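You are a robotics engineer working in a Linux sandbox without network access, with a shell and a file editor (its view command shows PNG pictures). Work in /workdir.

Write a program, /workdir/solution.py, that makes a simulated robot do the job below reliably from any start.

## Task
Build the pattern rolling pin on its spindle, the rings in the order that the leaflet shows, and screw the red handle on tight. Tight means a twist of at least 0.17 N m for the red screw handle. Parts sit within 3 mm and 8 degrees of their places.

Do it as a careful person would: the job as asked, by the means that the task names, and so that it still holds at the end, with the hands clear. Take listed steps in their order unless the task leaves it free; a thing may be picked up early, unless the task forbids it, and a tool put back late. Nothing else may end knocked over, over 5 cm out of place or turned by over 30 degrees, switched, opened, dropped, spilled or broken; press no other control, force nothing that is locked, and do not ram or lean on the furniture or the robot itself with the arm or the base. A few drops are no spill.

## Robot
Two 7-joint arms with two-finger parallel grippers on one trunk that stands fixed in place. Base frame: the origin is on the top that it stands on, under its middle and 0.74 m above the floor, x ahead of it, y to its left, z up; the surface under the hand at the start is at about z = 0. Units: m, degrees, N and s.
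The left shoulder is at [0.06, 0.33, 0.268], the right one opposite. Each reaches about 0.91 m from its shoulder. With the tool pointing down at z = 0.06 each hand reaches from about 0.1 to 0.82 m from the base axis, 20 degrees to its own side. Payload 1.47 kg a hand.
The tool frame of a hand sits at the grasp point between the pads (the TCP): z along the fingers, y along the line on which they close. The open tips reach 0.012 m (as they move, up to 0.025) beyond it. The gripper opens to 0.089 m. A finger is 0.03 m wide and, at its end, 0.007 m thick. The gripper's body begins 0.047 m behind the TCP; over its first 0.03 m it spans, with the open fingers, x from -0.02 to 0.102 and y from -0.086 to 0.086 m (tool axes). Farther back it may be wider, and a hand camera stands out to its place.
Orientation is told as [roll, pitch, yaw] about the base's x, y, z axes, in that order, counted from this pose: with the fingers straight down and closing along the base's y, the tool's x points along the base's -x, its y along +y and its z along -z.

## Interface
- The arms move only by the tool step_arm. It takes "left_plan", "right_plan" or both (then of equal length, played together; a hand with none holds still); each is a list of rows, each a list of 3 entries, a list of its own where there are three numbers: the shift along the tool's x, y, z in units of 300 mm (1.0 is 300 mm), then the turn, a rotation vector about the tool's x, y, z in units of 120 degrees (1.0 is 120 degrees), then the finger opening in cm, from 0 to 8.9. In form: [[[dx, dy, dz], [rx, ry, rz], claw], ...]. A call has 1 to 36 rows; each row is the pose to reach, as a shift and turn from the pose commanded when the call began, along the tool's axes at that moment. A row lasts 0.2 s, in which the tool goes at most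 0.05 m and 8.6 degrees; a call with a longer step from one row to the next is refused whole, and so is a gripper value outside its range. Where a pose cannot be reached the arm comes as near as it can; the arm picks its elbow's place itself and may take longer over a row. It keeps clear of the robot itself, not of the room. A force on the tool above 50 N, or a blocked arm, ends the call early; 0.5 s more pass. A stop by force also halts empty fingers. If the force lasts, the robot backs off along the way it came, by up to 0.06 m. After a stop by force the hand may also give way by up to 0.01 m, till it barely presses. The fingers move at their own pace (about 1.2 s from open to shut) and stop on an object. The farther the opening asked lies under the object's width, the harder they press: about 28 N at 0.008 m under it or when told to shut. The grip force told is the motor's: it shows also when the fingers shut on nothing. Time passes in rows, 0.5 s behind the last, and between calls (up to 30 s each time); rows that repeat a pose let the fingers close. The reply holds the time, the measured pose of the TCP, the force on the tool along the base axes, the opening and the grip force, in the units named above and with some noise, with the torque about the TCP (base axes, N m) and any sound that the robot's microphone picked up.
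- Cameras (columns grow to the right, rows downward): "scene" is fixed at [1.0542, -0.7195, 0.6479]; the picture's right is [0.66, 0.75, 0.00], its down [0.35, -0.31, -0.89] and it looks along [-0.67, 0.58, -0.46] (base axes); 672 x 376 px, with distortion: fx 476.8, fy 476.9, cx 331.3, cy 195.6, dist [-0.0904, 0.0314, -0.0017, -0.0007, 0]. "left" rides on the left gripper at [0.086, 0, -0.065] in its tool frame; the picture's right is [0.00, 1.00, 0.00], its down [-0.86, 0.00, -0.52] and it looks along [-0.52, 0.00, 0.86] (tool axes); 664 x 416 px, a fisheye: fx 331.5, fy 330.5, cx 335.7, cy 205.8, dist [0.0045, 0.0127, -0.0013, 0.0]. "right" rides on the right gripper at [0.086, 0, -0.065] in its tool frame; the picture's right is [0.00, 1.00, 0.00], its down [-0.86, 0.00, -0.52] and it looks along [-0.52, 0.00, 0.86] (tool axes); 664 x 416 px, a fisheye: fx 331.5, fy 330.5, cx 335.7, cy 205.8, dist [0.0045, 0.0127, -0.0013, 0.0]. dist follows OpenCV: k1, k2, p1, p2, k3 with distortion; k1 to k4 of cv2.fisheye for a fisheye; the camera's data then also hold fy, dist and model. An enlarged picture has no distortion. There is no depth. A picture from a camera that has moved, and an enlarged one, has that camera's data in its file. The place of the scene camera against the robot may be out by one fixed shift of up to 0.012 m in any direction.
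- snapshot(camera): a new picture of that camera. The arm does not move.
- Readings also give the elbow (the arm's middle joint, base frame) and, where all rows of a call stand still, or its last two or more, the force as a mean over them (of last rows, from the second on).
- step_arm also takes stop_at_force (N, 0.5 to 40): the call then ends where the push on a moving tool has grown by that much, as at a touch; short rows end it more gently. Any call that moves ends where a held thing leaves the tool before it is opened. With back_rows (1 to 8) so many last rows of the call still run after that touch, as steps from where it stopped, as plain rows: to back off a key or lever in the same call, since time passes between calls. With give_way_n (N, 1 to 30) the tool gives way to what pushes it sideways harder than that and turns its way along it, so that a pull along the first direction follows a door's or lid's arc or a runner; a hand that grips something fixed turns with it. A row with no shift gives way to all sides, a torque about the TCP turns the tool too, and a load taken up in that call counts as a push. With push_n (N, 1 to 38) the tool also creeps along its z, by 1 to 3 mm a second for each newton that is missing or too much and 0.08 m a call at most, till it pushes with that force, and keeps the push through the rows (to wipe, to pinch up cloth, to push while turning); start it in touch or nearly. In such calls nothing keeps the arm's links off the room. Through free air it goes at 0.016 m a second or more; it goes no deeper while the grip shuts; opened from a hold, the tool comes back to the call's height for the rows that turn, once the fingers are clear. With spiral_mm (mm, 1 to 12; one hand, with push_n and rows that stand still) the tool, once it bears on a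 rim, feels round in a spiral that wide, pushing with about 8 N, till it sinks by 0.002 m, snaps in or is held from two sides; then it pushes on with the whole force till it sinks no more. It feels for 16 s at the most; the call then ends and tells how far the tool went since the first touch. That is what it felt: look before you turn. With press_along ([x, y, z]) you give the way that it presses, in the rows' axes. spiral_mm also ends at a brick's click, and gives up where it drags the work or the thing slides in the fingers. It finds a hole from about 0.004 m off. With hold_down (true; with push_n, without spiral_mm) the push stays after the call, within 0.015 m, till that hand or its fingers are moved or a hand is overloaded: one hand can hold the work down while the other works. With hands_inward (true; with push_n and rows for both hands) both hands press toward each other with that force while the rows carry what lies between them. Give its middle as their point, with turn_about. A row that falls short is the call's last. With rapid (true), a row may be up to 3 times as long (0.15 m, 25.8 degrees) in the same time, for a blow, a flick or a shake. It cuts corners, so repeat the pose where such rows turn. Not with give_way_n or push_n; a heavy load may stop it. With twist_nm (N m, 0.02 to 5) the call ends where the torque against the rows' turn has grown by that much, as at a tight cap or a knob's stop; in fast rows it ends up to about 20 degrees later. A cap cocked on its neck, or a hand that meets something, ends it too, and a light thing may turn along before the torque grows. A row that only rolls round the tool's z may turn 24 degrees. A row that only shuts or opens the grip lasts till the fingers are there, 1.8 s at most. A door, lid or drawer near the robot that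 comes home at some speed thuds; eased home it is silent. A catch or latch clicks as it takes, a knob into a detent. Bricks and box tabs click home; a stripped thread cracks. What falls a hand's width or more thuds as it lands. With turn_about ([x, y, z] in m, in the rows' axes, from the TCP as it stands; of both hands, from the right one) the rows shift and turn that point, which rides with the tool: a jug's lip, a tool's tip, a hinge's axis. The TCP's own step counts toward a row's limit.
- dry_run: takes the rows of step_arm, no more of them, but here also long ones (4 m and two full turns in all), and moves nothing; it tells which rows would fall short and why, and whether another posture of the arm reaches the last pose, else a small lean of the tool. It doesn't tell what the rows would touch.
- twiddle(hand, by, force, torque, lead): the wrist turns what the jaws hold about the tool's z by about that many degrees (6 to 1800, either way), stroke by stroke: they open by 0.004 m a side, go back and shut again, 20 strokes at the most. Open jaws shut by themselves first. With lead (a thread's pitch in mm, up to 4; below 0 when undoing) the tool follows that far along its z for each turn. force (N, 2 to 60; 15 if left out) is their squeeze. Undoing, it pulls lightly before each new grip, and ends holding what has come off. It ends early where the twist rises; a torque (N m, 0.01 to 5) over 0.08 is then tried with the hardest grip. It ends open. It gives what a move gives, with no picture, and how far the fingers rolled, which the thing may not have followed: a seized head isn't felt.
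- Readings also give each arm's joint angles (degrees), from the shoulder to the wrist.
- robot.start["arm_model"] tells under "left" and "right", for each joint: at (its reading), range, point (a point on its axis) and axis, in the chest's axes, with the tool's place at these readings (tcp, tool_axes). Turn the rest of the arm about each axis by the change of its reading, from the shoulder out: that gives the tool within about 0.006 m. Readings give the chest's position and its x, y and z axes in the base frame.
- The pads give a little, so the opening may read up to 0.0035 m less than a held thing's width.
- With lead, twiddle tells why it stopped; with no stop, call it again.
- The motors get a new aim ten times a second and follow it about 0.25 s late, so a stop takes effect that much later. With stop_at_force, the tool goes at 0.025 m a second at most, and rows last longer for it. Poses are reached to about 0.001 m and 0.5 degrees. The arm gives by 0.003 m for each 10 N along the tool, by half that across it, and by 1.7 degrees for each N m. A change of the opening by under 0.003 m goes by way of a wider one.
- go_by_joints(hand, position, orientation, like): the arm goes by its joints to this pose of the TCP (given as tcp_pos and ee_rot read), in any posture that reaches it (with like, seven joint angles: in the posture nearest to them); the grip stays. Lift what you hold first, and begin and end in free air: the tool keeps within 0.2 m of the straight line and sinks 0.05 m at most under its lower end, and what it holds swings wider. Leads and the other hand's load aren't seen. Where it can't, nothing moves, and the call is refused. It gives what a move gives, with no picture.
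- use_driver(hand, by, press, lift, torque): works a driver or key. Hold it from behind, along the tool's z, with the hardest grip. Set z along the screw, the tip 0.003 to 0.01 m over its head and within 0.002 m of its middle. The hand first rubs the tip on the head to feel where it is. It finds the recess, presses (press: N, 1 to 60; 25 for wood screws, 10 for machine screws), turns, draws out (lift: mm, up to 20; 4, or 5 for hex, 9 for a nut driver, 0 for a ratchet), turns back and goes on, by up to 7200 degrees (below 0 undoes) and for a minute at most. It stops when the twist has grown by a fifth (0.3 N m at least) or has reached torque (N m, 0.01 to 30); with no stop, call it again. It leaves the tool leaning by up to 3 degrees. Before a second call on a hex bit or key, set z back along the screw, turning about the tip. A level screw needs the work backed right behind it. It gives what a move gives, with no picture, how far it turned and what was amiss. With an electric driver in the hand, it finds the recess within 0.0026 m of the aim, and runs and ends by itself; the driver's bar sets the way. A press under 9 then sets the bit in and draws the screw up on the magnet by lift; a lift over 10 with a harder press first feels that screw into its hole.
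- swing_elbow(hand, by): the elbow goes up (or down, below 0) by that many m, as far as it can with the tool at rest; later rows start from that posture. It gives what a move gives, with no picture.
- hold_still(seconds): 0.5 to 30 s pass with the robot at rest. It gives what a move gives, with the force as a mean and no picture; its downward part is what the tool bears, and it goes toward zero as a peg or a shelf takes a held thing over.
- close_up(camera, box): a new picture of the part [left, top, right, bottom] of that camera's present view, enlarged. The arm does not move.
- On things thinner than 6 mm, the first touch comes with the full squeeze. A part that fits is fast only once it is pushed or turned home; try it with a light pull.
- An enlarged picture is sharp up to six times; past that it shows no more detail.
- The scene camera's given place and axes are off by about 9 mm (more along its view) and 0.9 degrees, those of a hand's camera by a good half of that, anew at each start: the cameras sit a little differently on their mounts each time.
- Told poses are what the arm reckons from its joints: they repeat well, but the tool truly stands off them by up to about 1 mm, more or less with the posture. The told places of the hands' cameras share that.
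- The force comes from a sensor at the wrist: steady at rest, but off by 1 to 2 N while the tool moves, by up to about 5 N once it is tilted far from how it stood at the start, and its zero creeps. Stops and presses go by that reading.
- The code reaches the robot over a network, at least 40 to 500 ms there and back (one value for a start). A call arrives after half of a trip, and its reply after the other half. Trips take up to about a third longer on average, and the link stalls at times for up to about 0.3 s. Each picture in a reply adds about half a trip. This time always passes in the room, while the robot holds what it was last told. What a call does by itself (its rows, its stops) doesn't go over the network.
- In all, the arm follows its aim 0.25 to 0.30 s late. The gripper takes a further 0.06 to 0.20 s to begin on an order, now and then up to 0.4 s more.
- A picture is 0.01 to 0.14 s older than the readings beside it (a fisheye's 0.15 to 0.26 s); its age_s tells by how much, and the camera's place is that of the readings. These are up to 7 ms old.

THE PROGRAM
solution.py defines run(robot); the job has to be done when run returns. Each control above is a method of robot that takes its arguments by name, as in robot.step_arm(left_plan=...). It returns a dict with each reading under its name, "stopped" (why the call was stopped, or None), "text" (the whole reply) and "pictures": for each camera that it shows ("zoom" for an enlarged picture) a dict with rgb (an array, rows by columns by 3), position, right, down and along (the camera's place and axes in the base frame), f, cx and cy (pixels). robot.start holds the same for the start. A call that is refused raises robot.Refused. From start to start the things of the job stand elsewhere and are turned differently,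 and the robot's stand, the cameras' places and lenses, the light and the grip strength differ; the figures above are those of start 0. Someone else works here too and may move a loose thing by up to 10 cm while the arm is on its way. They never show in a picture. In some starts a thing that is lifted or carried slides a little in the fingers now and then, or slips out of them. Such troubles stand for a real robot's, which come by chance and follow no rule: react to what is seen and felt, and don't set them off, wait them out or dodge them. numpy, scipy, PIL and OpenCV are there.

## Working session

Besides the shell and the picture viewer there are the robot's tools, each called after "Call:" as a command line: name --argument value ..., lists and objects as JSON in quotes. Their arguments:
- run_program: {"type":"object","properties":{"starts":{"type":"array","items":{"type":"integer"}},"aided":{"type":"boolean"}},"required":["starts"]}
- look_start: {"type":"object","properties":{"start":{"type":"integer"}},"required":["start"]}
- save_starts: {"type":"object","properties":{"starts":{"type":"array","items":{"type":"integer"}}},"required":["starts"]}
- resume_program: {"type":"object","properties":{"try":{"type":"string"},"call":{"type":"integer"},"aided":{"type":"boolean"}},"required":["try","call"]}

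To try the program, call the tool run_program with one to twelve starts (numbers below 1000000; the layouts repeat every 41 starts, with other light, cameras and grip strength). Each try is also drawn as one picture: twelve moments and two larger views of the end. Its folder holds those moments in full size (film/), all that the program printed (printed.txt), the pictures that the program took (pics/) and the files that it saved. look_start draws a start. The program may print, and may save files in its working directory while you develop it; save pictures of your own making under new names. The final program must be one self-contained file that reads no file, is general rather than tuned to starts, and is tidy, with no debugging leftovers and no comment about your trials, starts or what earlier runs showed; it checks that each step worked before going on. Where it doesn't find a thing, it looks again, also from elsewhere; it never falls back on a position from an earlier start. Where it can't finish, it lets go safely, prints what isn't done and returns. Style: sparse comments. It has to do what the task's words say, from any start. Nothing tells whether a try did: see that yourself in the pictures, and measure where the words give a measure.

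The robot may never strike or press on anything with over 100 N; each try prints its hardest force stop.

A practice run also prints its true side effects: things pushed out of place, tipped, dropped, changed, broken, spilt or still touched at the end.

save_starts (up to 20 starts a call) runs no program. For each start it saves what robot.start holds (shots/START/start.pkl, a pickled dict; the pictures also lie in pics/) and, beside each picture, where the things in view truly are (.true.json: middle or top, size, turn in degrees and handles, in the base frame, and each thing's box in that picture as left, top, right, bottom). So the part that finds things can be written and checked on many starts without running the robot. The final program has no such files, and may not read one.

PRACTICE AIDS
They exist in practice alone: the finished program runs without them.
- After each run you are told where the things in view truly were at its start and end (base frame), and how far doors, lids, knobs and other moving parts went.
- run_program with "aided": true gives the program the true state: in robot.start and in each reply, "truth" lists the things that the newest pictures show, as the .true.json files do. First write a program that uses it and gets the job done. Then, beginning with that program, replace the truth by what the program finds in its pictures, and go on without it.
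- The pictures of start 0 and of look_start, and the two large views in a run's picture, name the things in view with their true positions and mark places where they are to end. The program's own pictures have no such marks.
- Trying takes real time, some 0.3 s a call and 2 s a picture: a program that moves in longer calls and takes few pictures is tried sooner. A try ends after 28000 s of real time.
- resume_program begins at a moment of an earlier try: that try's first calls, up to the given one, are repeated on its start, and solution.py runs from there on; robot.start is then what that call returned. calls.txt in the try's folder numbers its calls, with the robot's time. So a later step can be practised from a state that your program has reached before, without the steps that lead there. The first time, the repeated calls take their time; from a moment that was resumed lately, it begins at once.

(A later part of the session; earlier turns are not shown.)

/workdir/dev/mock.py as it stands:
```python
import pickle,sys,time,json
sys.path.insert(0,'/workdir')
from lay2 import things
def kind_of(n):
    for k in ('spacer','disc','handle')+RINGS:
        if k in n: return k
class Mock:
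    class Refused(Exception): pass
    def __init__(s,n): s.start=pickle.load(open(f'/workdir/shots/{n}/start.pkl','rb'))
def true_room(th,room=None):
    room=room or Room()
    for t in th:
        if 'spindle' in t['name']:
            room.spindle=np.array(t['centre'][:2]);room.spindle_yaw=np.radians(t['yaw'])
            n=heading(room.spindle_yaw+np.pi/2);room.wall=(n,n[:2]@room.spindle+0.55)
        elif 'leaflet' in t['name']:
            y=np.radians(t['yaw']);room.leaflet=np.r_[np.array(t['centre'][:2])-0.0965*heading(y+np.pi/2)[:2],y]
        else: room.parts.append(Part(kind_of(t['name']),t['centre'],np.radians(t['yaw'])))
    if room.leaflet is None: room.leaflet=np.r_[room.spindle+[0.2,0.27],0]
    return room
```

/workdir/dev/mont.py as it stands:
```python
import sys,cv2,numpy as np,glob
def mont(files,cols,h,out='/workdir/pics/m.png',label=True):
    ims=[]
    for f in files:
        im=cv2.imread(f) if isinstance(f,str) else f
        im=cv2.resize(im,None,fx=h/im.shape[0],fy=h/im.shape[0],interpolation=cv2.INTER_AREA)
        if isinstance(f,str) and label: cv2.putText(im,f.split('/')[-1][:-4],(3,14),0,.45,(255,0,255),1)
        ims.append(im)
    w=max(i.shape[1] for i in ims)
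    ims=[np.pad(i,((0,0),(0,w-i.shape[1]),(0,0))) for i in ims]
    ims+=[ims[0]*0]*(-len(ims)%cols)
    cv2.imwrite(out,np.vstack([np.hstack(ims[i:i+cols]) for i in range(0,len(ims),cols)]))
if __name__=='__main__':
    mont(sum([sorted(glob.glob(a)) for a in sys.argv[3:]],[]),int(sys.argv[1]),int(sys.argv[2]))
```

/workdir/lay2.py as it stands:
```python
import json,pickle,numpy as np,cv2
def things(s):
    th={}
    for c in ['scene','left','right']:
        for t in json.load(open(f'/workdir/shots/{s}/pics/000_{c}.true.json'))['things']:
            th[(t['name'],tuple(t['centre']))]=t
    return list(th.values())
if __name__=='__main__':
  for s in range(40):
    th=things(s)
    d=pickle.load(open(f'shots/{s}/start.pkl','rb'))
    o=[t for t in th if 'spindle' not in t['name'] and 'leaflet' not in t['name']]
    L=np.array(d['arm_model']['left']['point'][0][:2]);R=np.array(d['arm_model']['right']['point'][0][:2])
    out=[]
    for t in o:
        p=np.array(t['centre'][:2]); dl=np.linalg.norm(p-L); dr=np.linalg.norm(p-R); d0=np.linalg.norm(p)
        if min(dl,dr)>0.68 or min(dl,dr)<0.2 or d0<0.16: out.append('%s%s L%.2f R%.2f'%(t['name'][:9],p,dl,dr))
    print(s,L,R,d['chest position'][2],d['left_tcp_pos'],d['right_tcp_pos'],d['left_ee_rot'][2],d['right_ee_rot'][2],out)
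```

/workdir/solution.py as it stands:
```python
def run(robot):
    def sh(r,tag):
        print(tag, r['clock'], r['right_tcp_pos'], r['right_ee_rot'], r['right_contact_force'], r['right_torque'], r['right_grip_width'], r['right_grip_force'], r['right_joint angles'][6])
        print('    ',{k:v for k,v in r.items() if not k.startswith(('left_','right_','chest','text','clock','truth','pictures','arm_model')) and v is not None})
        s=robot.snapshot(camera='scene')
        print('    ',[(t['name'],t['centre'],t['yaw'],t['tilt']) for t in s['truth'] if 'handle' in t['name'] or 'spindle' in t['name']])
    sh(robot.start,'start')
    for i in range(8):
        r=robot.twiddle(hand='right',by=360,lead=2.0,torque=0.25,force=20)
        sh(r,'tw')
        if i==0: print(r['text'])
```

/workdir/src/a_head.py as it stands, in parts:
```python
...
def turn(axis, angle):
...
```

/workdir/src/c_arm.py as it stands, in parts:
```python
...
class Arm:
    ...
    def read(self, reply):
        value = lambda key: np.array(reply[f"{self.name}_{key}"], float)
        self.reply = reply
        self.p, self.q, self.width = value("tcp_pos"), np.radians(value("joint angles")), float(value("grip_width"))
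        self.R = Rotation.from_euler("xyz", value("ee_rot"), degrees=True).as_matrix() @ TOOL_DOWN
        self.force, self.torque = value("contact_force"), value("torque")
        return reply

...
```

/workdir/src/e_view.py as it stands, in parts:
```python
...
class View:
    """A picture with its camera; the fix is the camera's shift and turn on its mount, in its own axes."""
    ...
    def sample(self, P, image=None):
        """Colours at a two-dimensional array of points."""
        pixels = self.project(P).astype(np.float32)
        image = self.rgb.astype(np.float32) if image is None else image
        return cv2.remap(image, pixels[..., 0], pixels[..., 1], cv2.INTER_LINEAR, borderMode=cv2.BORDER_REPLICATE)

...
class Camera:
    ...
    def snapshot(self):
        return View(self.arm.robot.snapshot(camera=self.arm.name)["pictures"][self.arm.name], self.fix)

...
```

Call:
resume_program --try "009_start37" --call 241 --aided true

```text
start 37: the program ran to its end; ended at 497 s after 17 calls; force stops 0; side effects: none; picture: runs/010_start37/film.png
truly, at the start (base frame, m): green leaf ring middle [0.259, -0.272, 0.009], turned 78.0 degrees; white spacer middle [0.224, -0.096, 0.005], turned 117.0 degrees; yellow dot ring middle [0.377, -0.223, 0.009], turned 9.0 degrees; white spacer middle [0.479, -0.15, 0.005], turned 53.0 degrees; red diamond ring middle [0.309, 0.111, 0.009], turned 156.0 degrees; white spacer middle [0.174, 0.056, 0.005], turned 85.0 degrees; blue stripe ring middle [0.218, 0.148, 0.009], turned 88.0 degrees; white spacer middle [0.578, -0.064, 0.005], turned 87.0 degrees; brown cross ring middle [0.273, -0.013, 0.009], turned -138.0 degrees; wooden end disc middle [0.504, -0.06, 0.005], turned 97.0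 degrees; red screw handle middle [0.445, 0.04, 0.028], turned -147.0 degrees; square spindle middle [0.4, -0.07, 0.123], turned 0.0 degrees; pin leaflet middle [0.553, 0.33, 0.133], turned -3.0 degrees
truly, at the end (base frame, m): green leaf ring middle [0.665, -0.148, 0.009], turned 75.0 degrees; white spacer middle [0.4, -0.07, 0.082], turned 86.0 degrees; yellow dot ring middle [0.4, -0.07, 0.096], turned -3.0 degrees; white spacer middle [0.4, -0.07, 0.11], turned 84.0 degrees; red diamond ring middle [0.4, -0.07, 0.124], turned 174.0 degrees; white spacer middle [0.4, -0.07, 0.138], turned 84.0 degrees; blue stripe ring middle [0.4, -0.07, 0.151], turned 84.0 degrees; white spacer middle [0.4, -0.07, 0.165], turned 84.0 degrees; brown cross ring middle [0.4, -0.07, 0.179], turned 174.0 degrees; wooden end disc middle [0.4, -0.07, 0.193], turned 86.0 degrees; red screw handle middle [0.4, -0.07, 0.244], turned 176.0 degrees; square spindle middle [0.4, -0.07, 0.123], turned -4.0 degrees; pin leaflet middle [0.553, 0.33, 0.133], turned -3.0 degrees
9]
right_tcp_pos: [0.3999, -0.0703, 0.2692]
right_ee_rot: [0.3, 0.0, 88.1]
right_contact_force: [-0.2, -0.3, 0.1]
right_mean force: [-0.08, -0.2, -0.02]
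right_torque: [0.04, -0.03, -0.01]
right_grip_width: 0.0359
right_grip_force: 0.1
right_joint angles: [16.5, -9.8, 19.4, 120.0, 3.6, 69.5, 126.2]
right_elbow: [0.0541, -0.3141, 0.565]
chest position: [-0.0001, -0.0002, 0.2679]
chest axes: [[1.0, 0.0, 0.0], [0.0, 1.0, 0.0], [0.0, 0.0, 1.0]]
fingers rolled: 360.0
strokes: 3
tw 344.2 [0.3997, -0.0696, 0.2679] [0.3, -0.3, 87.6] [0.0, -0.4, -0.1] [0.06, -0.01, -0.02] 0.0359 0.1 126.0
     {'fingers rolled': 360.0, 'strokes': 3}
     [('red screw handle', [0.4, -0.07, 0.249], 177.0, 0), ('square spindle', [0.4, -0.07, 0.123], -3.0, 0)]
tw 372.5 [0.4005, -0.0699, 0.2666] [-0.2, -0.5, 87.5] [0.0, -0.3, 0.0] [0.05, -0.01, -0.02] 0.0371 0.1 125.8
     {'fingers rolled': 360.0, 'strokes': 3}
     [('red screw handle', [0.4, -0.07, 0.248], 177.0, 0), ('square spindle', [0.4, -0.07, 0.123], -3.0, 0)]
tw 401.0 [0.4009, -0.0697, 0.2646] [-0.3, -0.5, 87.2] [0.0, -0.4, 0.1] [0.06, 0.0, -0.01] 0.0367 0.1 125.9
     {'fingers rolled': 360.0, 'strokes': 3}
     [('red screw handle', [0.4, -0.07, 0.247], 176.0, 0), ('square spindle', [0.4, -0.07, 0.123], -3.0, 0)]
tw 429.2 [0.3995, -0.0708, 0.2633] [-0.8, -0.4, 87.2] [0.1, -0.3, 0.2] [0.05, 0.0, -0.02] 0.0359 0.0 125.8
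     {'fingers rolled': 360.0, 'strokes': 3}
     [('red screw handle', [0.4, -0.07, 0.245], 176.0, 0), ('square spindle', [0.4, -0.07, 0.123], -3.0, 0)]
tw 471.9 [0.3993, -0.0703, 0.2621] [-0.3, 1.1, 176.1] [0.2, -0.2, 0.2] [0.03, 0.01, -0.01] 0.0359 0.0 38.5
     {'stopped': 'the twist at the wrist rose to the torque asked for', 'fingers rolled': 310.0, 'strokes': 4}
     [('red screw handle', [0.4, -0.07, 0.244], 176.0, 0), ('square spindle', [0.4, -0.07, 0.123], -3.0, 0)]
tw 484.0 [0.3991, -0.0699, 0.262] [0.0, 1.1, 176.1] [-0.2, -0.5, 0.2] [0.08, -0.03, -0.01] 0.0359 0.0 38.7
     {'stopped': 'the twist at the wrist rose to the torque asked for', 'fingers rolled': 1.0, 'strokes': 2}
     [('red screw handle', [0.4, -0.07, 0.244], 176.0, 0), ('square spindle', [0.4, -0.07, 0.123], -4.0, 0)]
tw 496.4 [0.3989, -0.0695, 0.2619] [0.1, 1.2, 176.2] [0.0, -0.1, 0.2] [0.02, 0.0, -0.01] 0.0371 0.0 38.8
     {'stopped': 'the twist at the wrist rose to the torque asked for', 'fingers rolled': 1.0, 'strokes': 2}
     [('red screw handle', [0.4, -0.07, 0.244], 176.0, 0), ('square spindle', [0.4, -0.07, 0.123], -4.0, 0)]
```

```bash
cd /workdir && tail -22 runs/010_start37/calls.txt; head -30 runs/010_start37/printed.txt | cut -c1-400
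```

```text
237 292.6 s step_arm
238 292.7 s close_up
239 293.8 s step_arm
240 295.3 s step_arm
241 295.4 s snapshot
242 295.5 s snapshot
243 316.0 s twiddle
244 316.0 s snapshot
245 344.2 s twiddle
246 344.2 s snapshot
247 372.5 s twiddle
248 372.5 s snapshot
249 401.0 s twiddle
250 401.1 s snapshot
251 429.2 s twiddle
252 429.3 s snapshot
253 471.9 s twiddle
254 472.0 s snapshot
255 484.0 s twiddle
256 484.1 s snapshot
257 496.4 s twiddle
258 496.5 s snapshot
start 295.4 [0.4002, -0.0697, 0.2707] [0.1, 0.1, -91.9] [-0.1, 0.2, 0.7] [0.07, -0.01, -0.01] 0.0242 27.5 -51.2
     {'taken': ''}
     [('red screw handle', [0.4, -0.07, 0.252], 177.0, 0), ('square spindle', [0.4, -0.07, 0.123], -2.0, 0)]
tw 316.0 [0.3999, -0.0703, 0.2692] [0.3, 0.0, 88.1] [-0.2, -0.3, 0.1] [0.04, -0.03, -0.01] 0.0359 0.1 126.2
     {'fingers rolled': 360.0, 'strokes': 3}
     [('red screw handle', [0.4, -0.07, 0.25], 177.0, 0), ('square spindle', [0.4, -0.07, 0.123], -3.0, 0)]
clock: 316.0
left_tcp_pos: [0.38, 0.33, 0.4496]
left_ee_rot: [-0.1, -0.1, 90.0]
left_contact_force: [0.3, -1.4, 0.0]
left_mean force: [0.43, -1.31, 0.03]
left_torque: [0.23, 0.04, -0.03]
left_grip_width: 0.0889
left_grip_force: 0.1
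left_joint angles: [-24.9, -26.9, 16.4, 104.3, 7.4, 101.5, -98.7]
left_elbow: [-0.0131, 0.2801, 0.5519]
right_tcp_pos: [0.3999, -0.0703, 0.2692]
right_ee_rot: [0.3, 0.0, 88.1]
right_contact_force: [-0.2, -0.3, 0.1]
right_mean force: [-0.08, -0.2, -0.02]
right_torque: [0.04, -0.03, -0.01]
right_grip_width: 0.0359
right_grip_force: 0.1
right_joint angles: [16.5, -9.8, 19.4, 120.0, 3.6, 69.5, 126.2]
right_elbow: [0.0541, -0.3141, 0.565]
chest position: [-0.0001, -0.0002, 0.2679]
chest axes: [[1.0, 0.0, 0.0], [0.0, 1.0, 0.0], [0.0, 0.0, 1.0]]
fingers rolled: 360.0
strokes: 3
tw 344.2 [0.3997, -0.0696, 0.2679] [0.3, -0.3, 87.6] [0.0, -0.4, -0.1] [0.06, -0.01, -0.02] 0.0359 0.1 126.0
```

View /workdir/runs/010_start37/film.png

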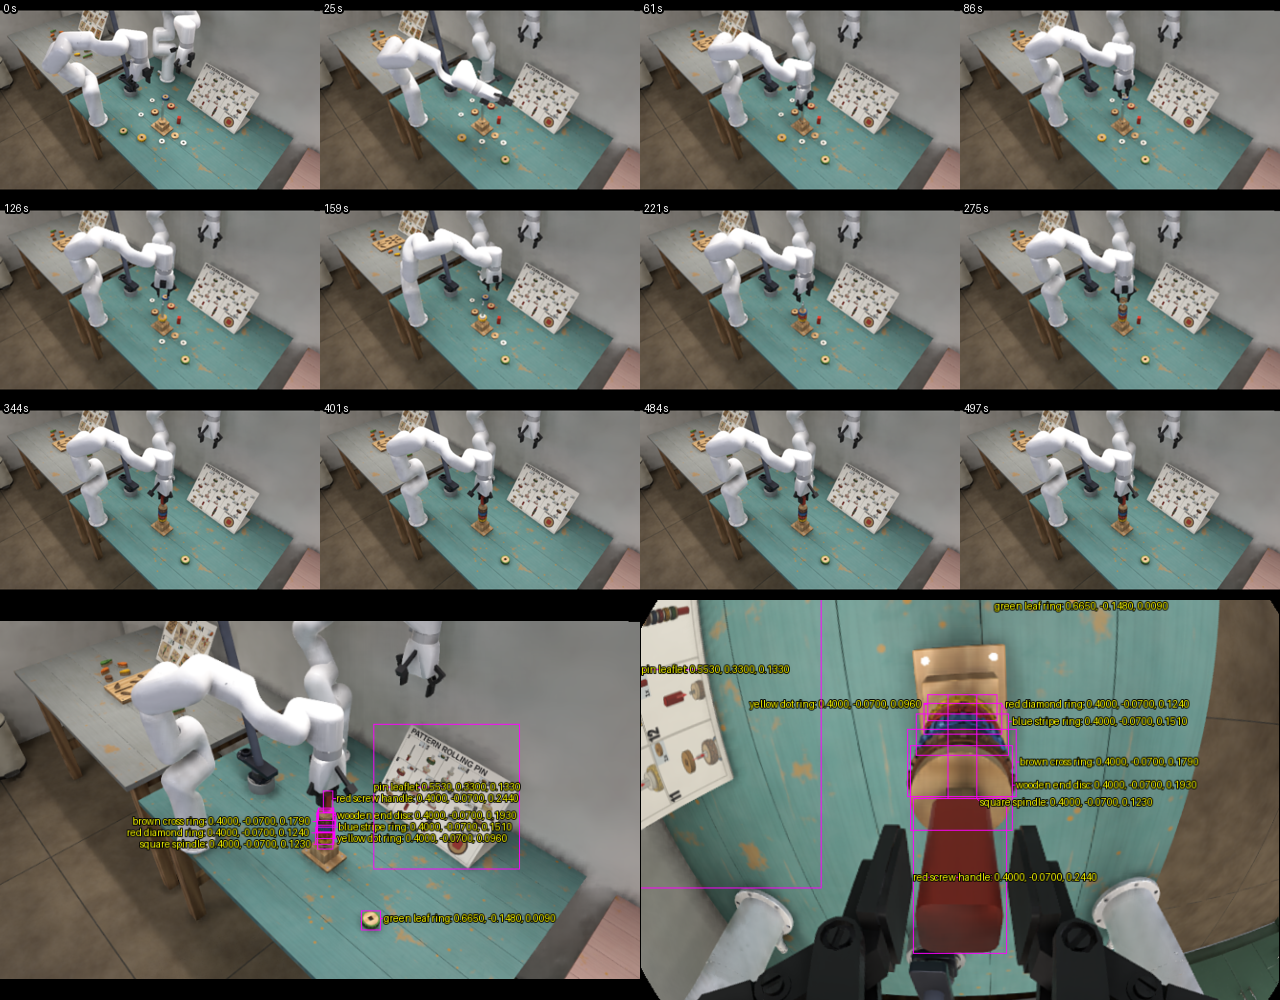

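```bash
cd /workdir && cat > dev/s2.py <<'EOF'
def run(robot):
    def sh(r,tag):
        print(tag, r['clock'], r['right_tcp_pos'][2], r['right_ee_rot'][2], r['right_contact_force'], r['right_torque'], r['right_grip_width'], r['right_grip_force'],{k:v for k,v in r.items() if not k.startswith(('left_','right_','chest','text','clock','truth','pictures','arm_model')) and v is not None})
    def tr():
        s=robot.snapshot(camera='scene')
        print('    ',[(t['name'][:8],t['centre'][2],t['yaw'],t['tilt']) for t in s['truth'] if 'handle' in t['name'] or 'spindle' in t['name']])
    sh(robot.start,'start')
    sh(robot.step_arm(right_plan=[[[0,0,0],[0,0,0],0.5]]*3),'shut');tr()
    for i in range(40):
        r=robot.step_arm(right_plan=[[[0,0,0],[0,0,2/120],0.5]]*3);sh(r,'turn %d'%(2*i+2))
        if i%5==4: tr()
        if abs(r['right_torque'][2])>1.5: break
EOF
cp dev/s2.py solution.py
```

```text
(no output)
```

Call:
resume_program --try "010_start37" --call 254 --aided true

```text
start 37: the program ran to its end; ended at 523 s after 50 calls; force stops 0; side effects: pp handle is still touched; picture: runs/011_start37/film.png
truly, at the start (base frame, m): green leaf ring middle [0.259, -0.272, 0.009], turned 78.0 degrees; white spacer middle [0.224, -0.096, 0.005], turned 117.0 degrees; yellow dot ring middle [0.377, -0.223, 0.009], turned 9.0 degrees; white spacer middle [0.479, -0.15, 0.005], turned 53.0 degrees; red diamond ring middle [0.309, 0.111, 0.009], turned 156.0 degrees; white spacer middle [0.174, 0.056, 0.005], turned 85.0 degrees; blue stripe ring middle [0.218, 0.148, 0.009], turned 88.0 degrees; white spacer middle [0.578, -0.064, 0.005], turned 87.0 degrees; brown cross ring middle [0.273, -0.013, 0.009], turned -138.0 degrees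; wooden end disc middle [0.504, -0.06, 0.005], turned 97.0 degrees; red screw handle middle [0.445, 0.04, 0.028], turned -147.0 degrees; square spindle middle [0.4, -0.07, 0.123], turned 0.0 degrees; pin leaflet middle [0.553, 0.33, 0.133], turned -3.0 degrees
truly, at the end (base frame, m): green leaf ring middle [0.665, -0.148, 0.009], turned 75.0 degrees; yellow dot ring middle [0.4, -0.072, 0.096], turned 1.0 degrees; red diamond ring middle [0.4, -0.072, 0.124], turned 179.0 degrees; blue stripe ring middle [0.4, -0.073, 0.152], turned 89.0 degrees; brown cross ring middle [0.4, -0.073, 0.179], turned 179.0 degrees; wooden end disc middle [0.4, -0.074, 0.193], turned 90.0 degrees; red screw handle middle [0.4, -0.075, 0.244], turned -179.0 degrees; square spindle middle [0.4, -0.072, 0.123], turned 1.0 degrees; pin leaflet middle [0.553, 0.33, 0.133], turned -3.0 degrees
, 0.28] 0.0296 28.0 {"right joints allow a turn about the tool's z of": [90.0, -260.0]}
     [('red scre', 0.244, 176.0, 0), ('square s', 0.123, -4.0, 0)]
turn 52 506.1 0.262 124.5 [-1.5, 1.5, 0.9] [0.01, 0.11, 0.22] 0.0296 28.0 {"right joints allow a turn about the tool's z of": [90.0, -270.0]}
turn 54 507.4 0.262 122.6 [-1.1, 1.5, 0.7] [0.07, 0.03, 0.2] 0.0296 28.1 {"right joints allow a turn about the tool's z of": [130.0, -270.0]}
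turn 56 508.6 0.262 120.2 [-1.0, 1.2, 0.6] [0.07, 0.09, 0.16] 0.0293 27.7 {"right joints allow a turn about the tool's z of": [80.0, -270.0]}
turn 58 509.8 0.2619 118.3 [-1.1, 0.9, 0.8] [0.03, 0.07, 0.12] 0.0293 27.6 {"right joints allow a turn about the tool's z of": [80.0, -270.0]}
turn 60 511.0 0.262 116.3 [-0.4, 1.4, 0.7] [0.03, 0.09, 0.08] 0.0293 27.5 {"right joints allow a turn about the tool's z of": [80.0, -270.0]}
     [('red scre', 0.244, 177.0, 0), ('square s', 0.123, -3.0, 0)]
turn 62 512.3 0.262 113.9 [-1.1, 0.2, 0.9] [0.03, 0.11, 0.03] 0.0289 28.2 {"right joints allow a turn about the tool's z of": [80.0, -280.0]}
turn 64 513.5 0.262 112.0 [-0.9, 0.3, 0.9] [0.07, 0.01, 0.0] 0.0285 28.0 {"right joints allow a turn about the tool's z of": [120.0, -280.0]}
turn 66 514.7 0.2622 110.0 [-0.5, 1.1, 1.2] [0.02, 0.06, -0.09] 0.0277 28.2 {"right joints allow a turn about the tool's z of": [70.0, -280.0]}
turn 68 516.0 0.2622 108.1 [-0.5, 0.9, 0.8] [0.08, 0.07, -0.11] 0.0273 27.4 {"right joints allow a turn about the tool's z of": [70.0, -280.0]}
turn 70 517.2 0.2622 105.8 [-0.6, 0.5, 0.5] [0.16, 0.07, -0.12] 0.0269 28.1 {"right joints allow a turn about the tool's z of": [70.0, -280.0]}
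     [('red scre', 0.244, -179.0, 1), ('square s', 0.123, 1.0, 1)]
turn 72 518.5 0.2623 103.8 [-0.9, 0.7, 0.8] [0.17, 0.08, -0.14] 0.0265 27.8 {"right joints allow a turn about the tool's z of": [70.0, -290.0]}
turn 74 519.7 0.2623 102.1 [-1.2, 1.3, 0.7] [0.06, 0.19, -0.12] 0.0265 27.6 {"right joints allow a turn about the tool's z of": [110.0, -290.0]}
turn 76 520.9 0.2623 99.8 [-1.0, 2.1, 0.6] [0.17, 0.14, -0.16] 0.0261 28.0 {"right joints allow a turn about the tool's z of": [60.0, -290.0]}
turn 78 522.1 0.2624 98.1 [-1.2, 2.0, 1.0] [-0.01, 0.2, -0.14] 0.0257 28.2 {"right joints allow a turn about the tool's z of": [60.0, -290.0]}
turn 80 523.3 0.2624 95.4 [-1.0, 1.3, 0.9] [0.02, 0.23, -0.21] 0.025 27.8 {"right joints allow a turn about the tool's z of": [60.0, -290.0]}
     [('red scre', 0.244, -179.0, 1), ('square s', 0.123, 1.0, 1)]
```

```bash
cd /workdir && cut -c1-110 runs/011_start37/printed.txt | head -34
```

```text
start 472.0 0.2624 176.1 [0.2, -0.1, 0.3] [0.02, 0.02, -0.01] 0.0359 0.2 {'taken': ''}
shut 473.8 0.2624 176.3 [0.1, 0.2, 0.5] [0.07, -0.02, 0.1] 0.0242 28.3 {"right joints allow a turn about the t
     [('red scre', 0.244, 176.0, 0), ('square s', 0.123, -4.0, 0)]
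turn 2 475.1 0.2624 175.1 [0.0, -0.2, 0.5] [0.07, -0.01, 0.44] 0.0242 28.4 {"right joints allow a turn about t
turn 4 476.4 0.2624 173.2 [-1.4, 0.7, 0.8] [0.13, 0.09, 0.58] 0.0246 28.4 {"right joints allow a turn about th
turn 6 477.6 0.2624 171.3 [0.1, -0.5, 0.4] [0.1, -0.02, 0.58] 0.025 27.4 {"right joints allow a turn about the
turn 8 478.8 0.2623 168.9 [-1.0, -0.4, 0.1] [0.02, 0.03, 0.49] 0.0254 27.3 {"right joints allow a turn about t
turn 10 480.1 0.2623 166.9 [-1.8, 0.7, 0.1] [0.1, 0.0, 0.45] 0.0257 28.2 {"right joints allow a turn about the
     [('red scre', 0.244, 175.0, 0), ('square s', 0.123, -4.0, 0)]
turn 12 481.4 0.2623 164.9 [-2.0, 1.0, 0.1] [0.11, 0.05, 0.46] 0.0261 27.9 {"right joints allow a turn about t
turn 14 482.7 0.2622 163.2 [-2.4, 1.3, 0.6] [0.04, -0.02, 0.46] 0.0265 28.3 {"right joints allow a turn about 
turn 16 483.9 0.2622 160.9 [-2.2, 1.1, 0.3] [0.08, 0.04, 0.46] 0.0269 27.5 {"right joints allow a turn about t
turn 18 485.1 0.2622 158.8 [-2.5, 1.2, 0.7] [0.04, -0.01, 0.47] 0.0273 27.8 {"right joints allow a turn about 
turn 20 486.3 0.2622 157.1 [-3.1, 1.6, 0.6] [0.08, -0.01, 0.49] 0.0273 27.4 {"right joints allow a turn about 
     [('red scre', 0.244, 175.0, 0), ('square s', 0.123, -4.0, 0)]
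turn 22 487.6 0.262 155.0 [-2.9, 1.2, 1.0] [0.08, 0.03, 0.47] 0.0277 28.2 {"right joints allow a turn about th
turn 24 488.8 0.2619 152.8 [-3.1, 2.2, 0.7] [0.05, 0.02, 0.45] 0.0281 28.1 {"right joints allow a turn about t
turn 26 490.1 0.2618 150.6 [-3.5, 2.6, 0.2] [0.04, -0.03, 0.43] 0.0285 28.1 {"right joints allow a turn about 
turn 28 491.3 0.2618 148.7 [-2.8, 1.7, 0.4] [0.04, -0.04, 0.42] 0.0289 28.0 {"right joints allow a turn about 
turn 30 492.5 0.2618 146.8 [-2.1, 1.4, 0.3] [0.06, 0.01, 0.4] 0.0289 27.6 {"right joints allow a turn about th
     [('red scre', 0.244, 175.0, 0), ('square s', 0.123, -4.0, 0)]
turn 32 493.8 0.2618 144.9 [-2.1, 1.3, 0.4] [-0.06, 0.08, 0.37] 0.0293 28.1 {"right joints allow a turn about 
turn 34 495.0 0.2618 142.9 [-1.9, 1.6, 0.4] [0.03, 0.04, 0.35] 0.0293 28.6 {"right joints allow a turn about t
turn 36 496.2 0.2618 140.8 [-2.1, 1.8, 0.5] [-0.14, 0.05, 0.33] 0.0293 28.1 {"right joints allow a turn about 
turn 38 497.4 0.2619 138.7 [-1.4, 1.8, 0.4] [0.0, 0.05, 0.31] 0.0296 27.6 {"right joints allow a turn about th
turn 40 498.7 0.2619 136.7 [-1.0, 1.1, 0.5] [0.04, 0.0, 0.27] 0.0296 27.3 {"right joints allow a turn about th
     [('red scre', 0.244, 176.0, 0), ('square s', 0.123, -4.0, 0)]
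turn 42 500.0 0.2618 134.4 [-1.8, 1.0, 0.7] [-0.04, 0.02, 0.24] 0.0296 27.5 {"right joints allow a turn about 
turn 44 501.2 0.2618 132.6 [-1.7, 1.6, 1.0] [0.03, 0.02, 0.25] 0.0296 28.2 {"right joints allow a turn about t
turn 46 502.4 0.2618 130.6 [-1.6, 1.8, 0.4] [0.1, 0.03, 0.26] 0.0293 28.0 {"right joints allow a turn about th
turn 48 503.6 0.2618 128.6 [-1.4, 1.4, 0.6] [-0.02, 0.06, 0.25] 0.0296 28.1 {"right joints allow a turn about 
turn 50 504.8 0.2618 126.6 [-1.4, 1.9, 0.7] [0.08, 0.02, 0.28] 0.0296 28.0 {"right joints allow a turn about t
     [('red scre', 0.244, 176.0, 0), ('square s', 0.123, -4.0, 0)]
turn 52 506.1 0.262 124.5 [-1.5, 1.5, 0.9] [0.01, 0.11, 0.22] 0.0296 28.0 {"right joints allow a turn about th
```

```bash
cd /workdir && ls runs/009_start37/pics/*zoom.png | wc -l && python3 dev/mont.py 8 240 'runs/009_start37/pics/*zoom.png'
```

```text
47
```

View /workdir/pics/m.png

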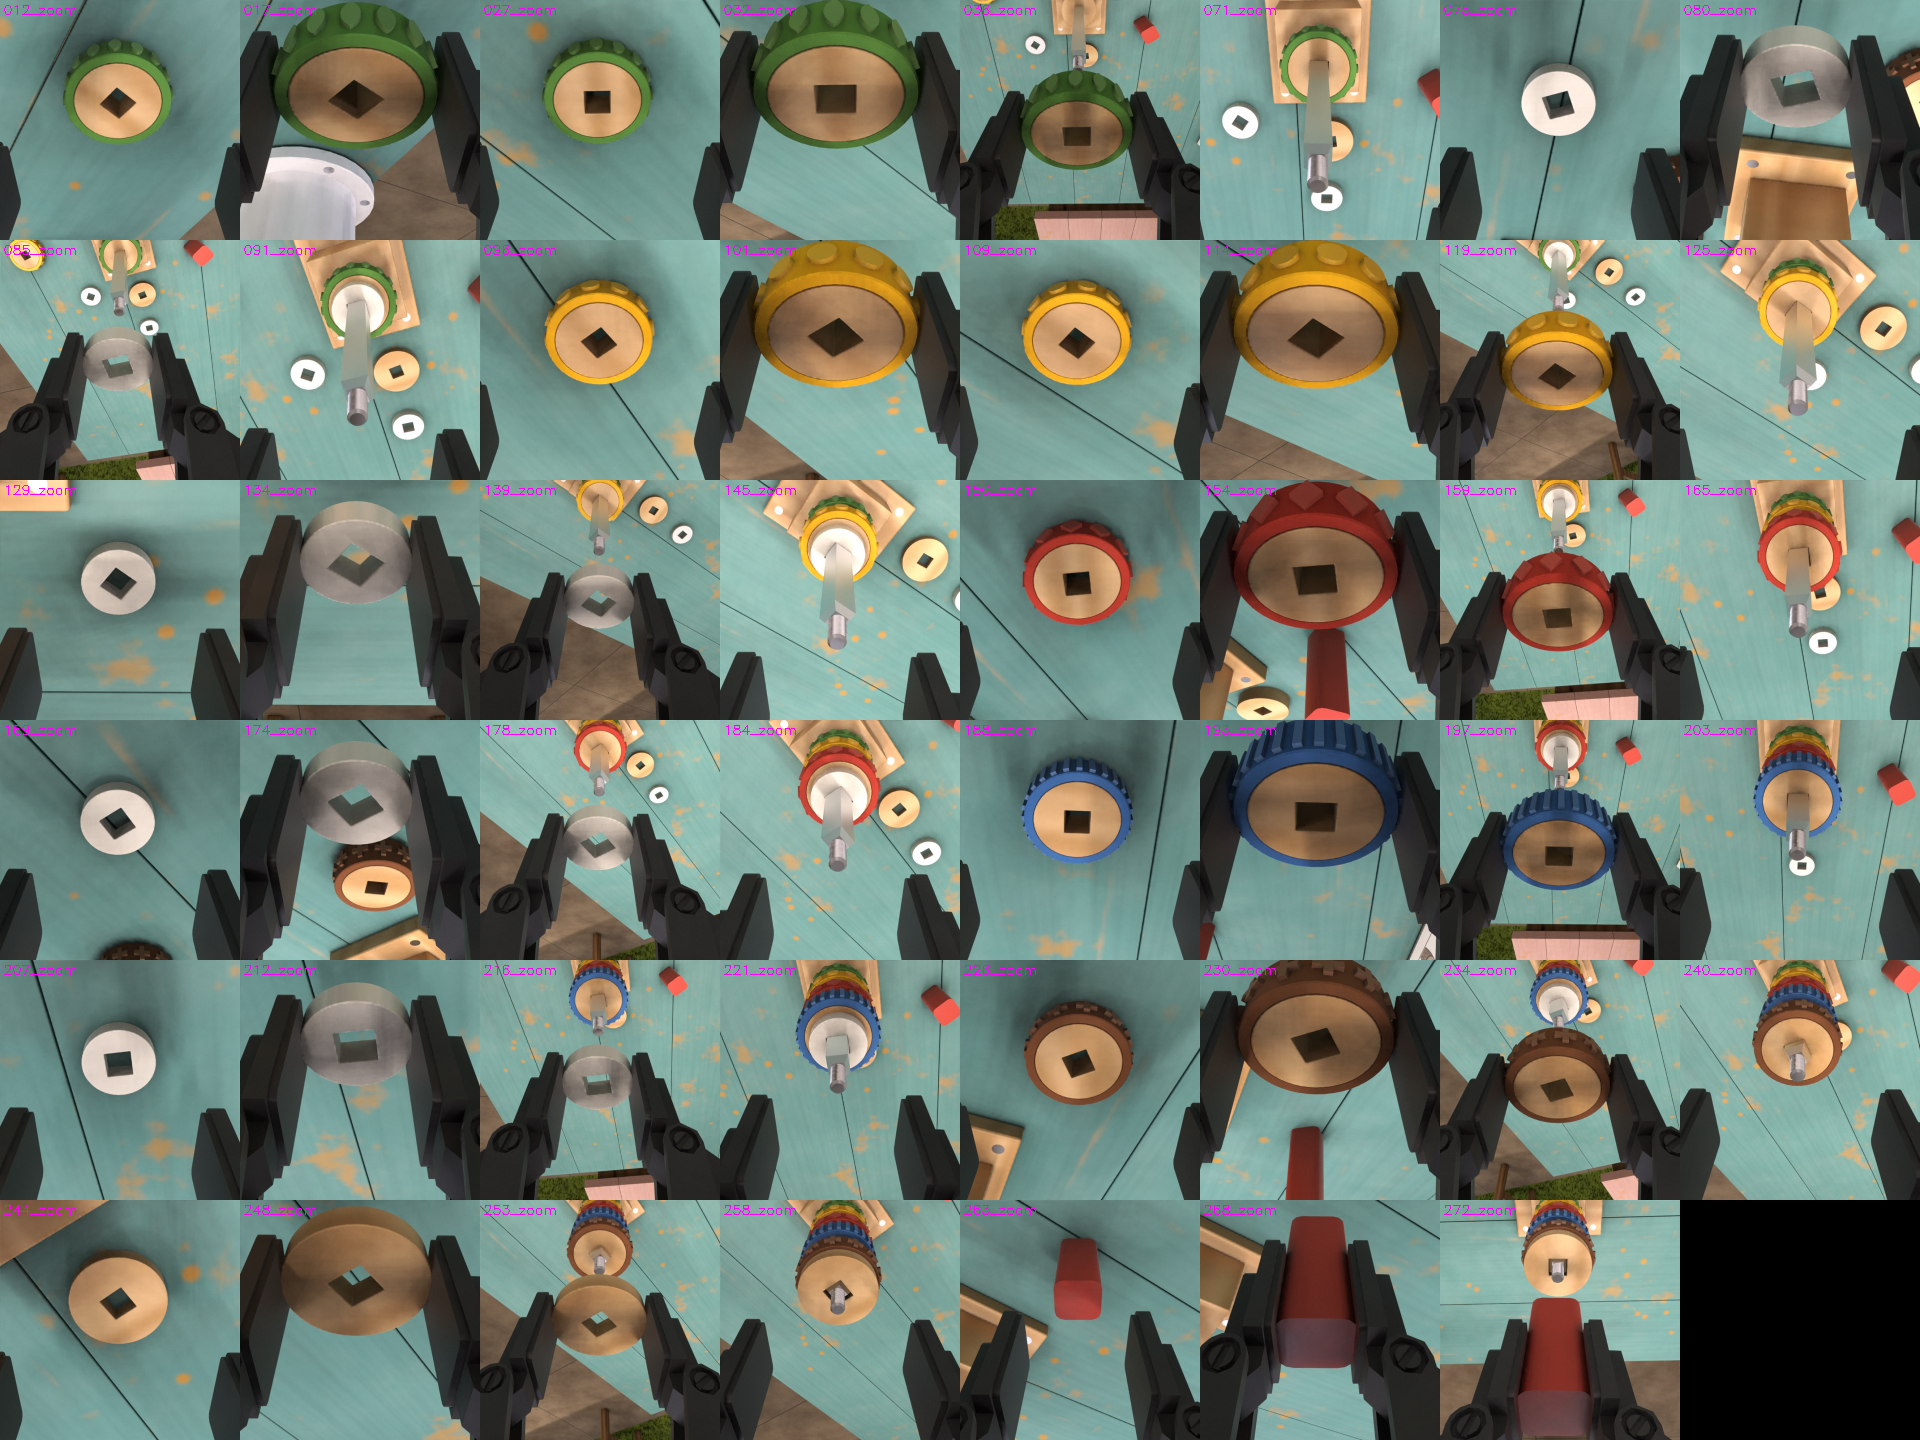

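```bash
cd /workdir && python3 - <<'EOF'
import sys;sys.path.insert(0,'dev')
from mont import mont
import cv2
ims=[]
for s in range(40):
    im=cv2.imread(f'shots/{s}/pics/000_right.png');cv2.putText(im,str(s),(10,40),0,1.3,(255,0,255),3);ims.append(im)
mont(ims,6,200)
EOF
```

```text
(no output)
```

View /workdir/pics/m.png

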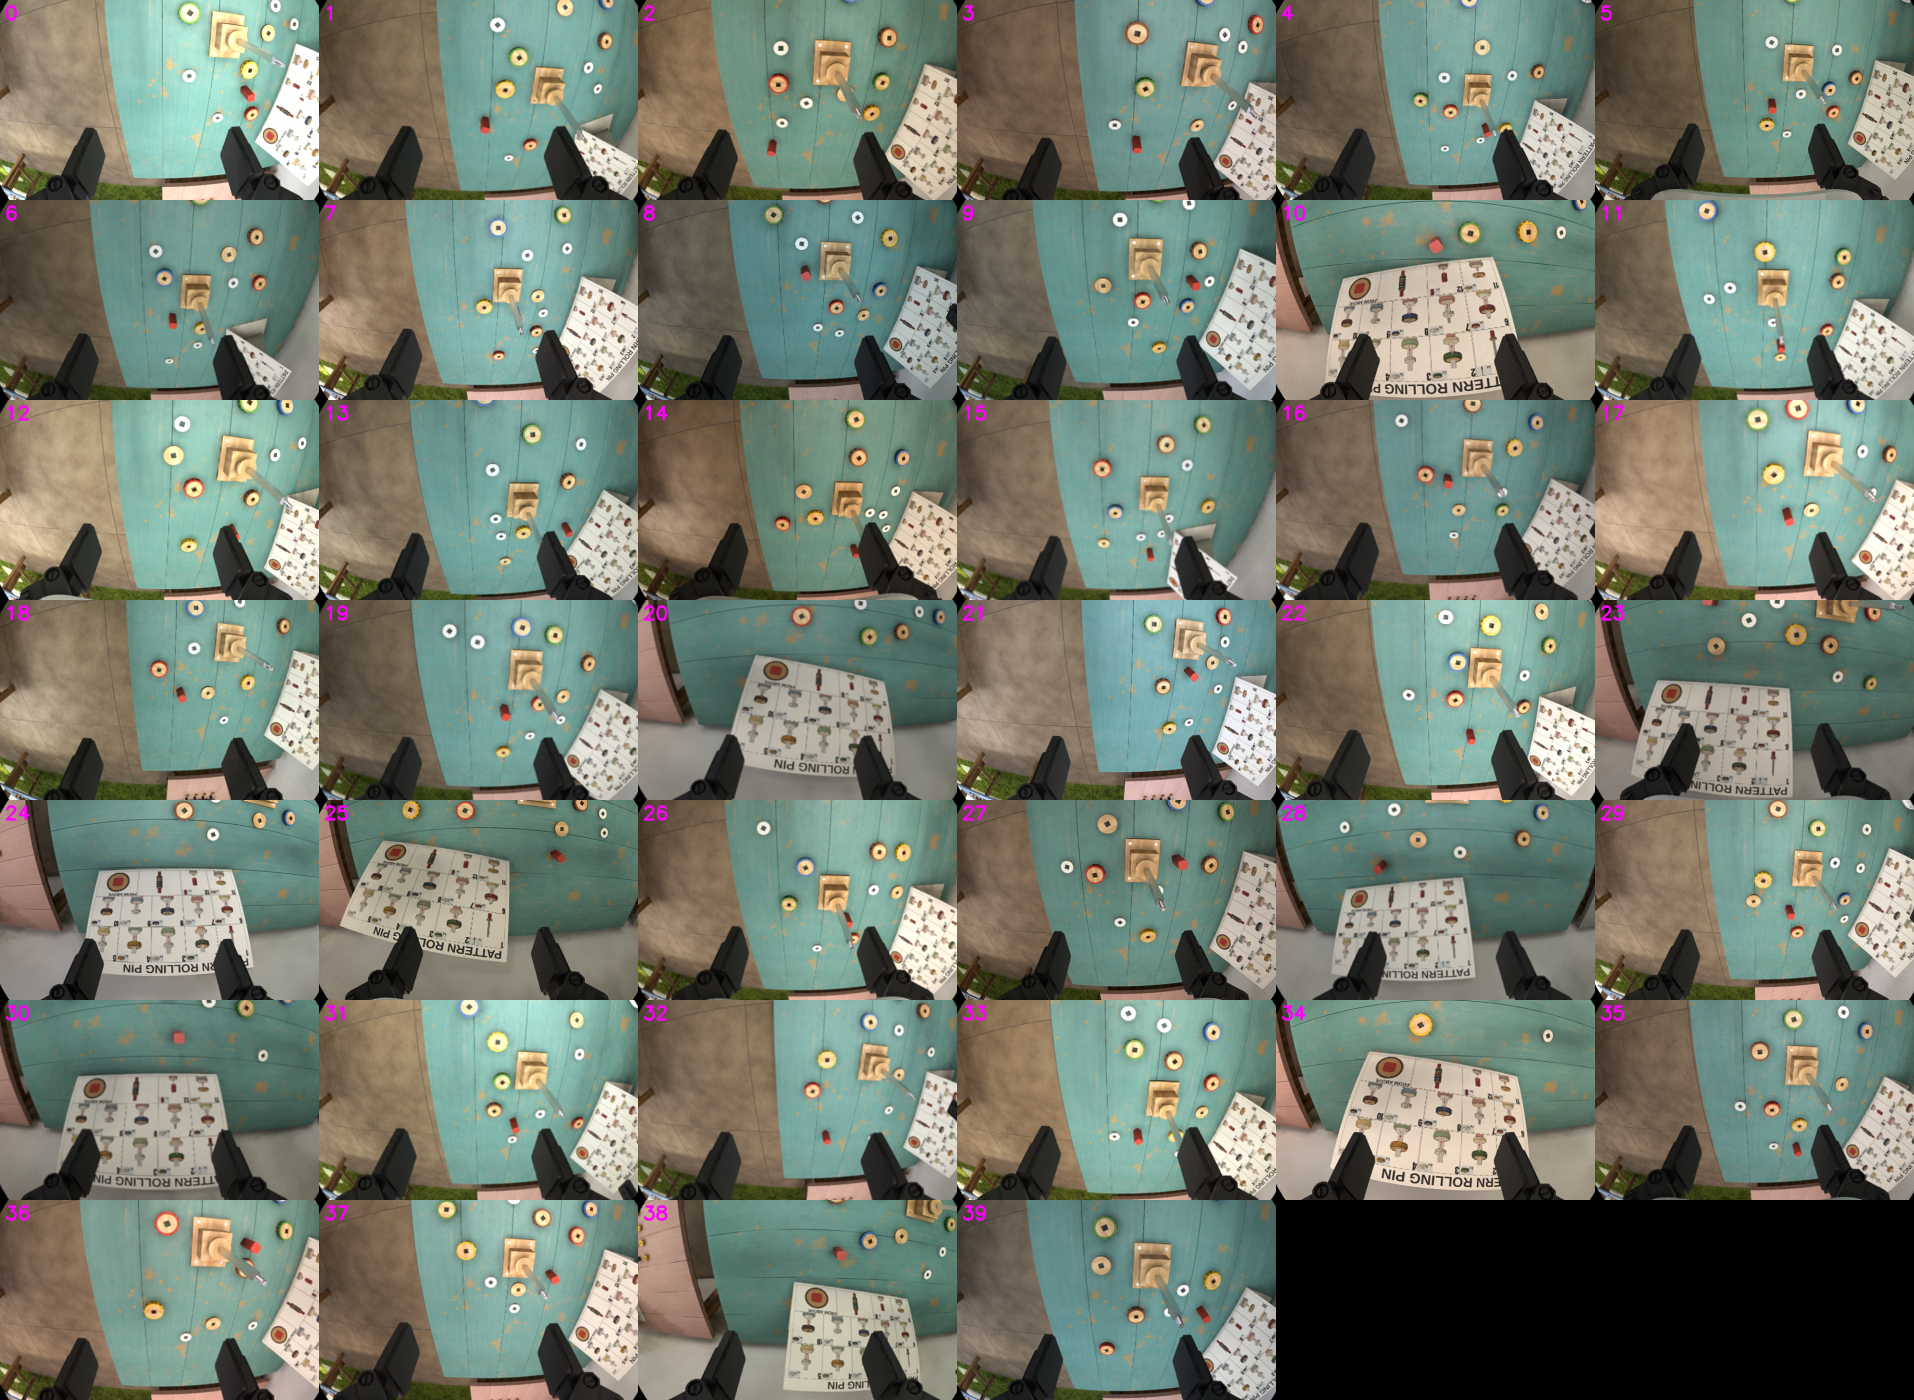

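```bash
cd /workdir && ls runs/00[4-7]*/pics/*.png | grep -v "/000_" | head -60
```

```text
runs/004_start0/pics/001_zoom.png
runs/004_start0/pics/002_zoom.png
runs/004_start0/pics/003_zoom.png
runs/004_start0/pics/004_zoom.png
runs/004_start0/pics/005_zoom.png
runs/005_start0/pics/005_zoom.png
runs/005_start0/pics/007_zoom.png
runs/005_start0/pics/009_zoom.png
runs/005_start0/pics/010_right.png
runs/005_start0/pics/016_right.png
runs/005_start0/pics/017_zoom.png
runs/006_start0/pics/012_right.png
runs/006_start0/pics/013_zoom.png
runs/006_start0/pics/017_scene.png
runs/006_start0/pics/018_zoom.png
runs/006_start0/pics/022_scene.png
runs/007_start30/pics/001_zoom.png
runs/007_start30/pics/002_zoom.png
runs/007_start30/pics/003_zoom.png
runs/007_start34/pics/001_zoom.png
runs/007_start34/pics/002_zoom.png
runs/007_start34/pics/003_zoom.png
runs/007_start7/pics/001_zoom.png
runs/007_start7/pics/002_zoom.png
runs/007_start7/pics/003_zoom.png
```

```bash
cd /workdir && cat src/[a-e]_*.py > /tmp/lib.py && cat > /tmp/t.py <<'EOF'
exec(open('/tmp/lib.py').read()); exec(open('dev/mock.py').read())
sys.path.insert(0,'dev')
from mont import mont
def load(f):
    j=json.load(open(f[:-4]+'.json')); j['rgb']=cv2.imread(f)[...,::-1].copy(); return j
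import glob
ims=[]
for s in (30,34):
    room=true_room(things(s))
    L=room.leaflet;S=np.hypot(SHEET_DEPTH,SHEET_HEIGHT)
    u,v=np.meshgrid(np.arange(-0.225,0.225,0.0005),np.arange(S+0.015,-0.015,-0.0005))
    P=np.stack([u,v*SHEET_DEPTH/S,v*SHEET_HEIGHT/S],-1)@turn('z',L[2]).T+at(L,0)
    V=View(load(f'runs/007_start{s}/pics/001_zoom.png'))
    ims.append(V.sample(P).astype(np.uint8)[...,::-1].copy())
mont(ims,2,716)
EOF
python3 /tmp/t.py; cat runs/007_start30/solution.py | tail -12
```

```text
def run(robot):
    global START
    START=robot.start
    sc=robot.start['pictures']['scene']
    def z(P,half):
        u=project(sc,P)[0];d=np.linalg.norm(np.array(P)-sc['position']);h=half*sc['f']/d
        b=[max(0,u[0]-h*1.7),max(0,u[1]-h),min(672,u[0]+h*1.7),min(376,u[1]+h)]
        try: robot.close_up(camera='scene',box=[float(x) for x in b])
        except robot.Refused as e: print(e)
    z([0,0,0.08],0.11)
    z([0.2,-0.3,0.42],0.25)
    z([0.2,0.3,0.42],0.25)
```

View /workdir/pics/m.png

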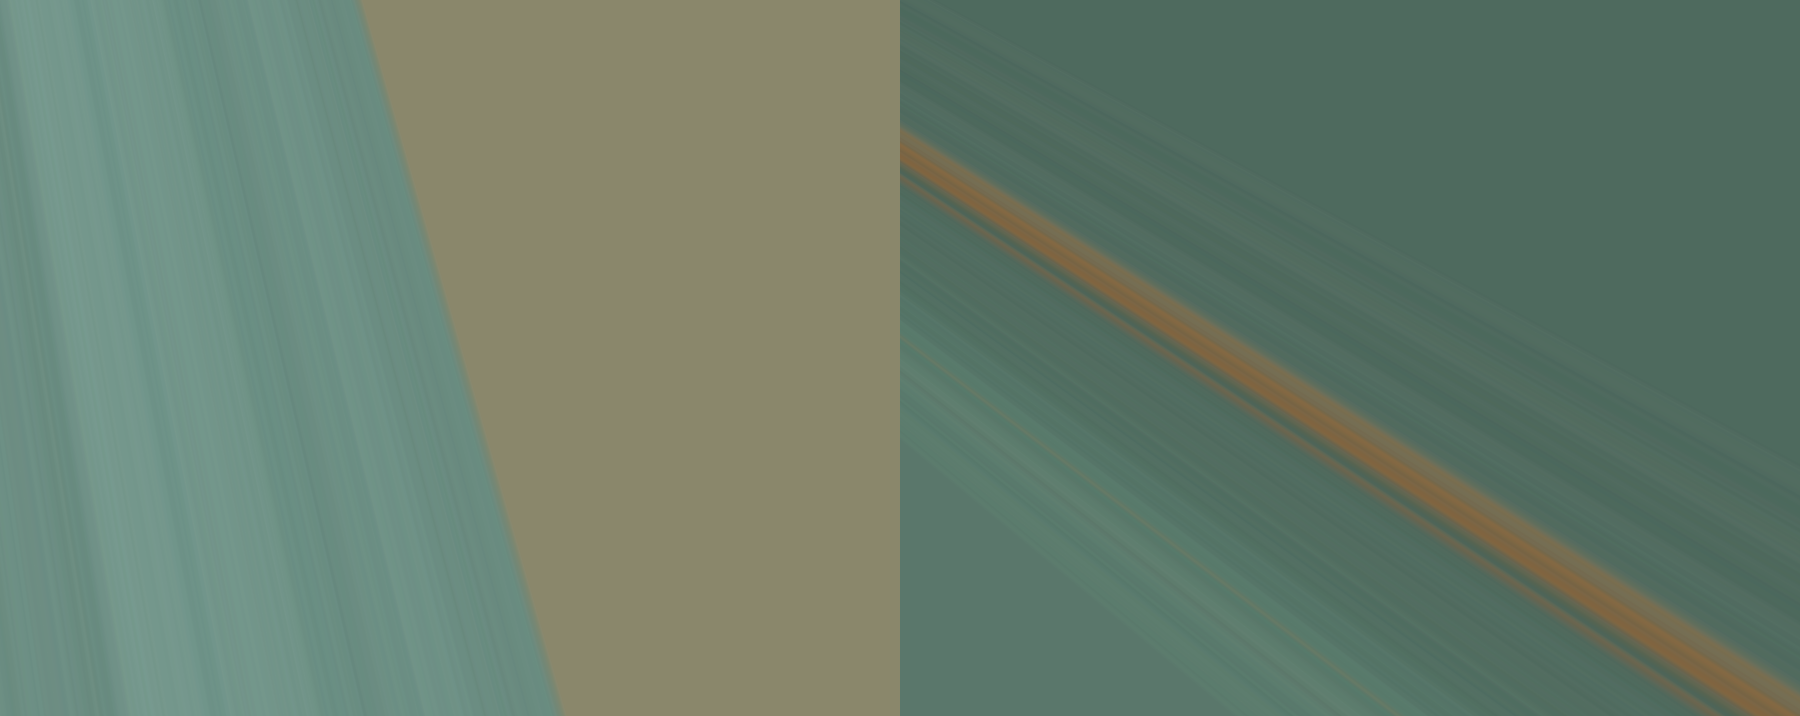

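```bash
cd /workdir && cat >> dev/mock.py <<'EOF'

sys.path.insert(0,'/workdir/dev')
from mont import mont
def load(f):
    j=json.load(open(f[:-4]+'.json')); j['rgb']=cv2.imread(f)[...,::-1].copy(); return j
def bgr(a): return np.ascontiguousarray(np.clip(a,0,255).astype(np.uint8)[...,::-1])
np.set_printoptions(precision=4,suppress=True,linewidth=200)
EOF
cat > /tmp/t.py <<'EOF'
exec(open('/tmp/lib.py').read()); exec(open('dev/mock.py').read())
ims=[]
for s,f in ((0,'runs/004_start0/pics/001_zoom.png'),(34,'shots/34/pics/000_right.png')):
    room=true_room(things(s))
    L=room.leaflet;S=np.hypot(SHEET_DEPTH,SHEET_HEIGHT)
    u,v=np.meshgrid(np.arange(-0.225,0.225,0.0005),np.arange(S+0.015,-0.015,-0.0005))
    P=np.stack([u,v*SHEET_DEPTH/S,v*SHEET_HEIGHT/S],-1)@turn('z',L[2]).T+at(L,0)
    V=View(load(f))
    ims.append(bgr(V.sample(P)))
mont(ims,2,716)
EOF
python3 /tmp/t.py
```

```text
(no output)
```

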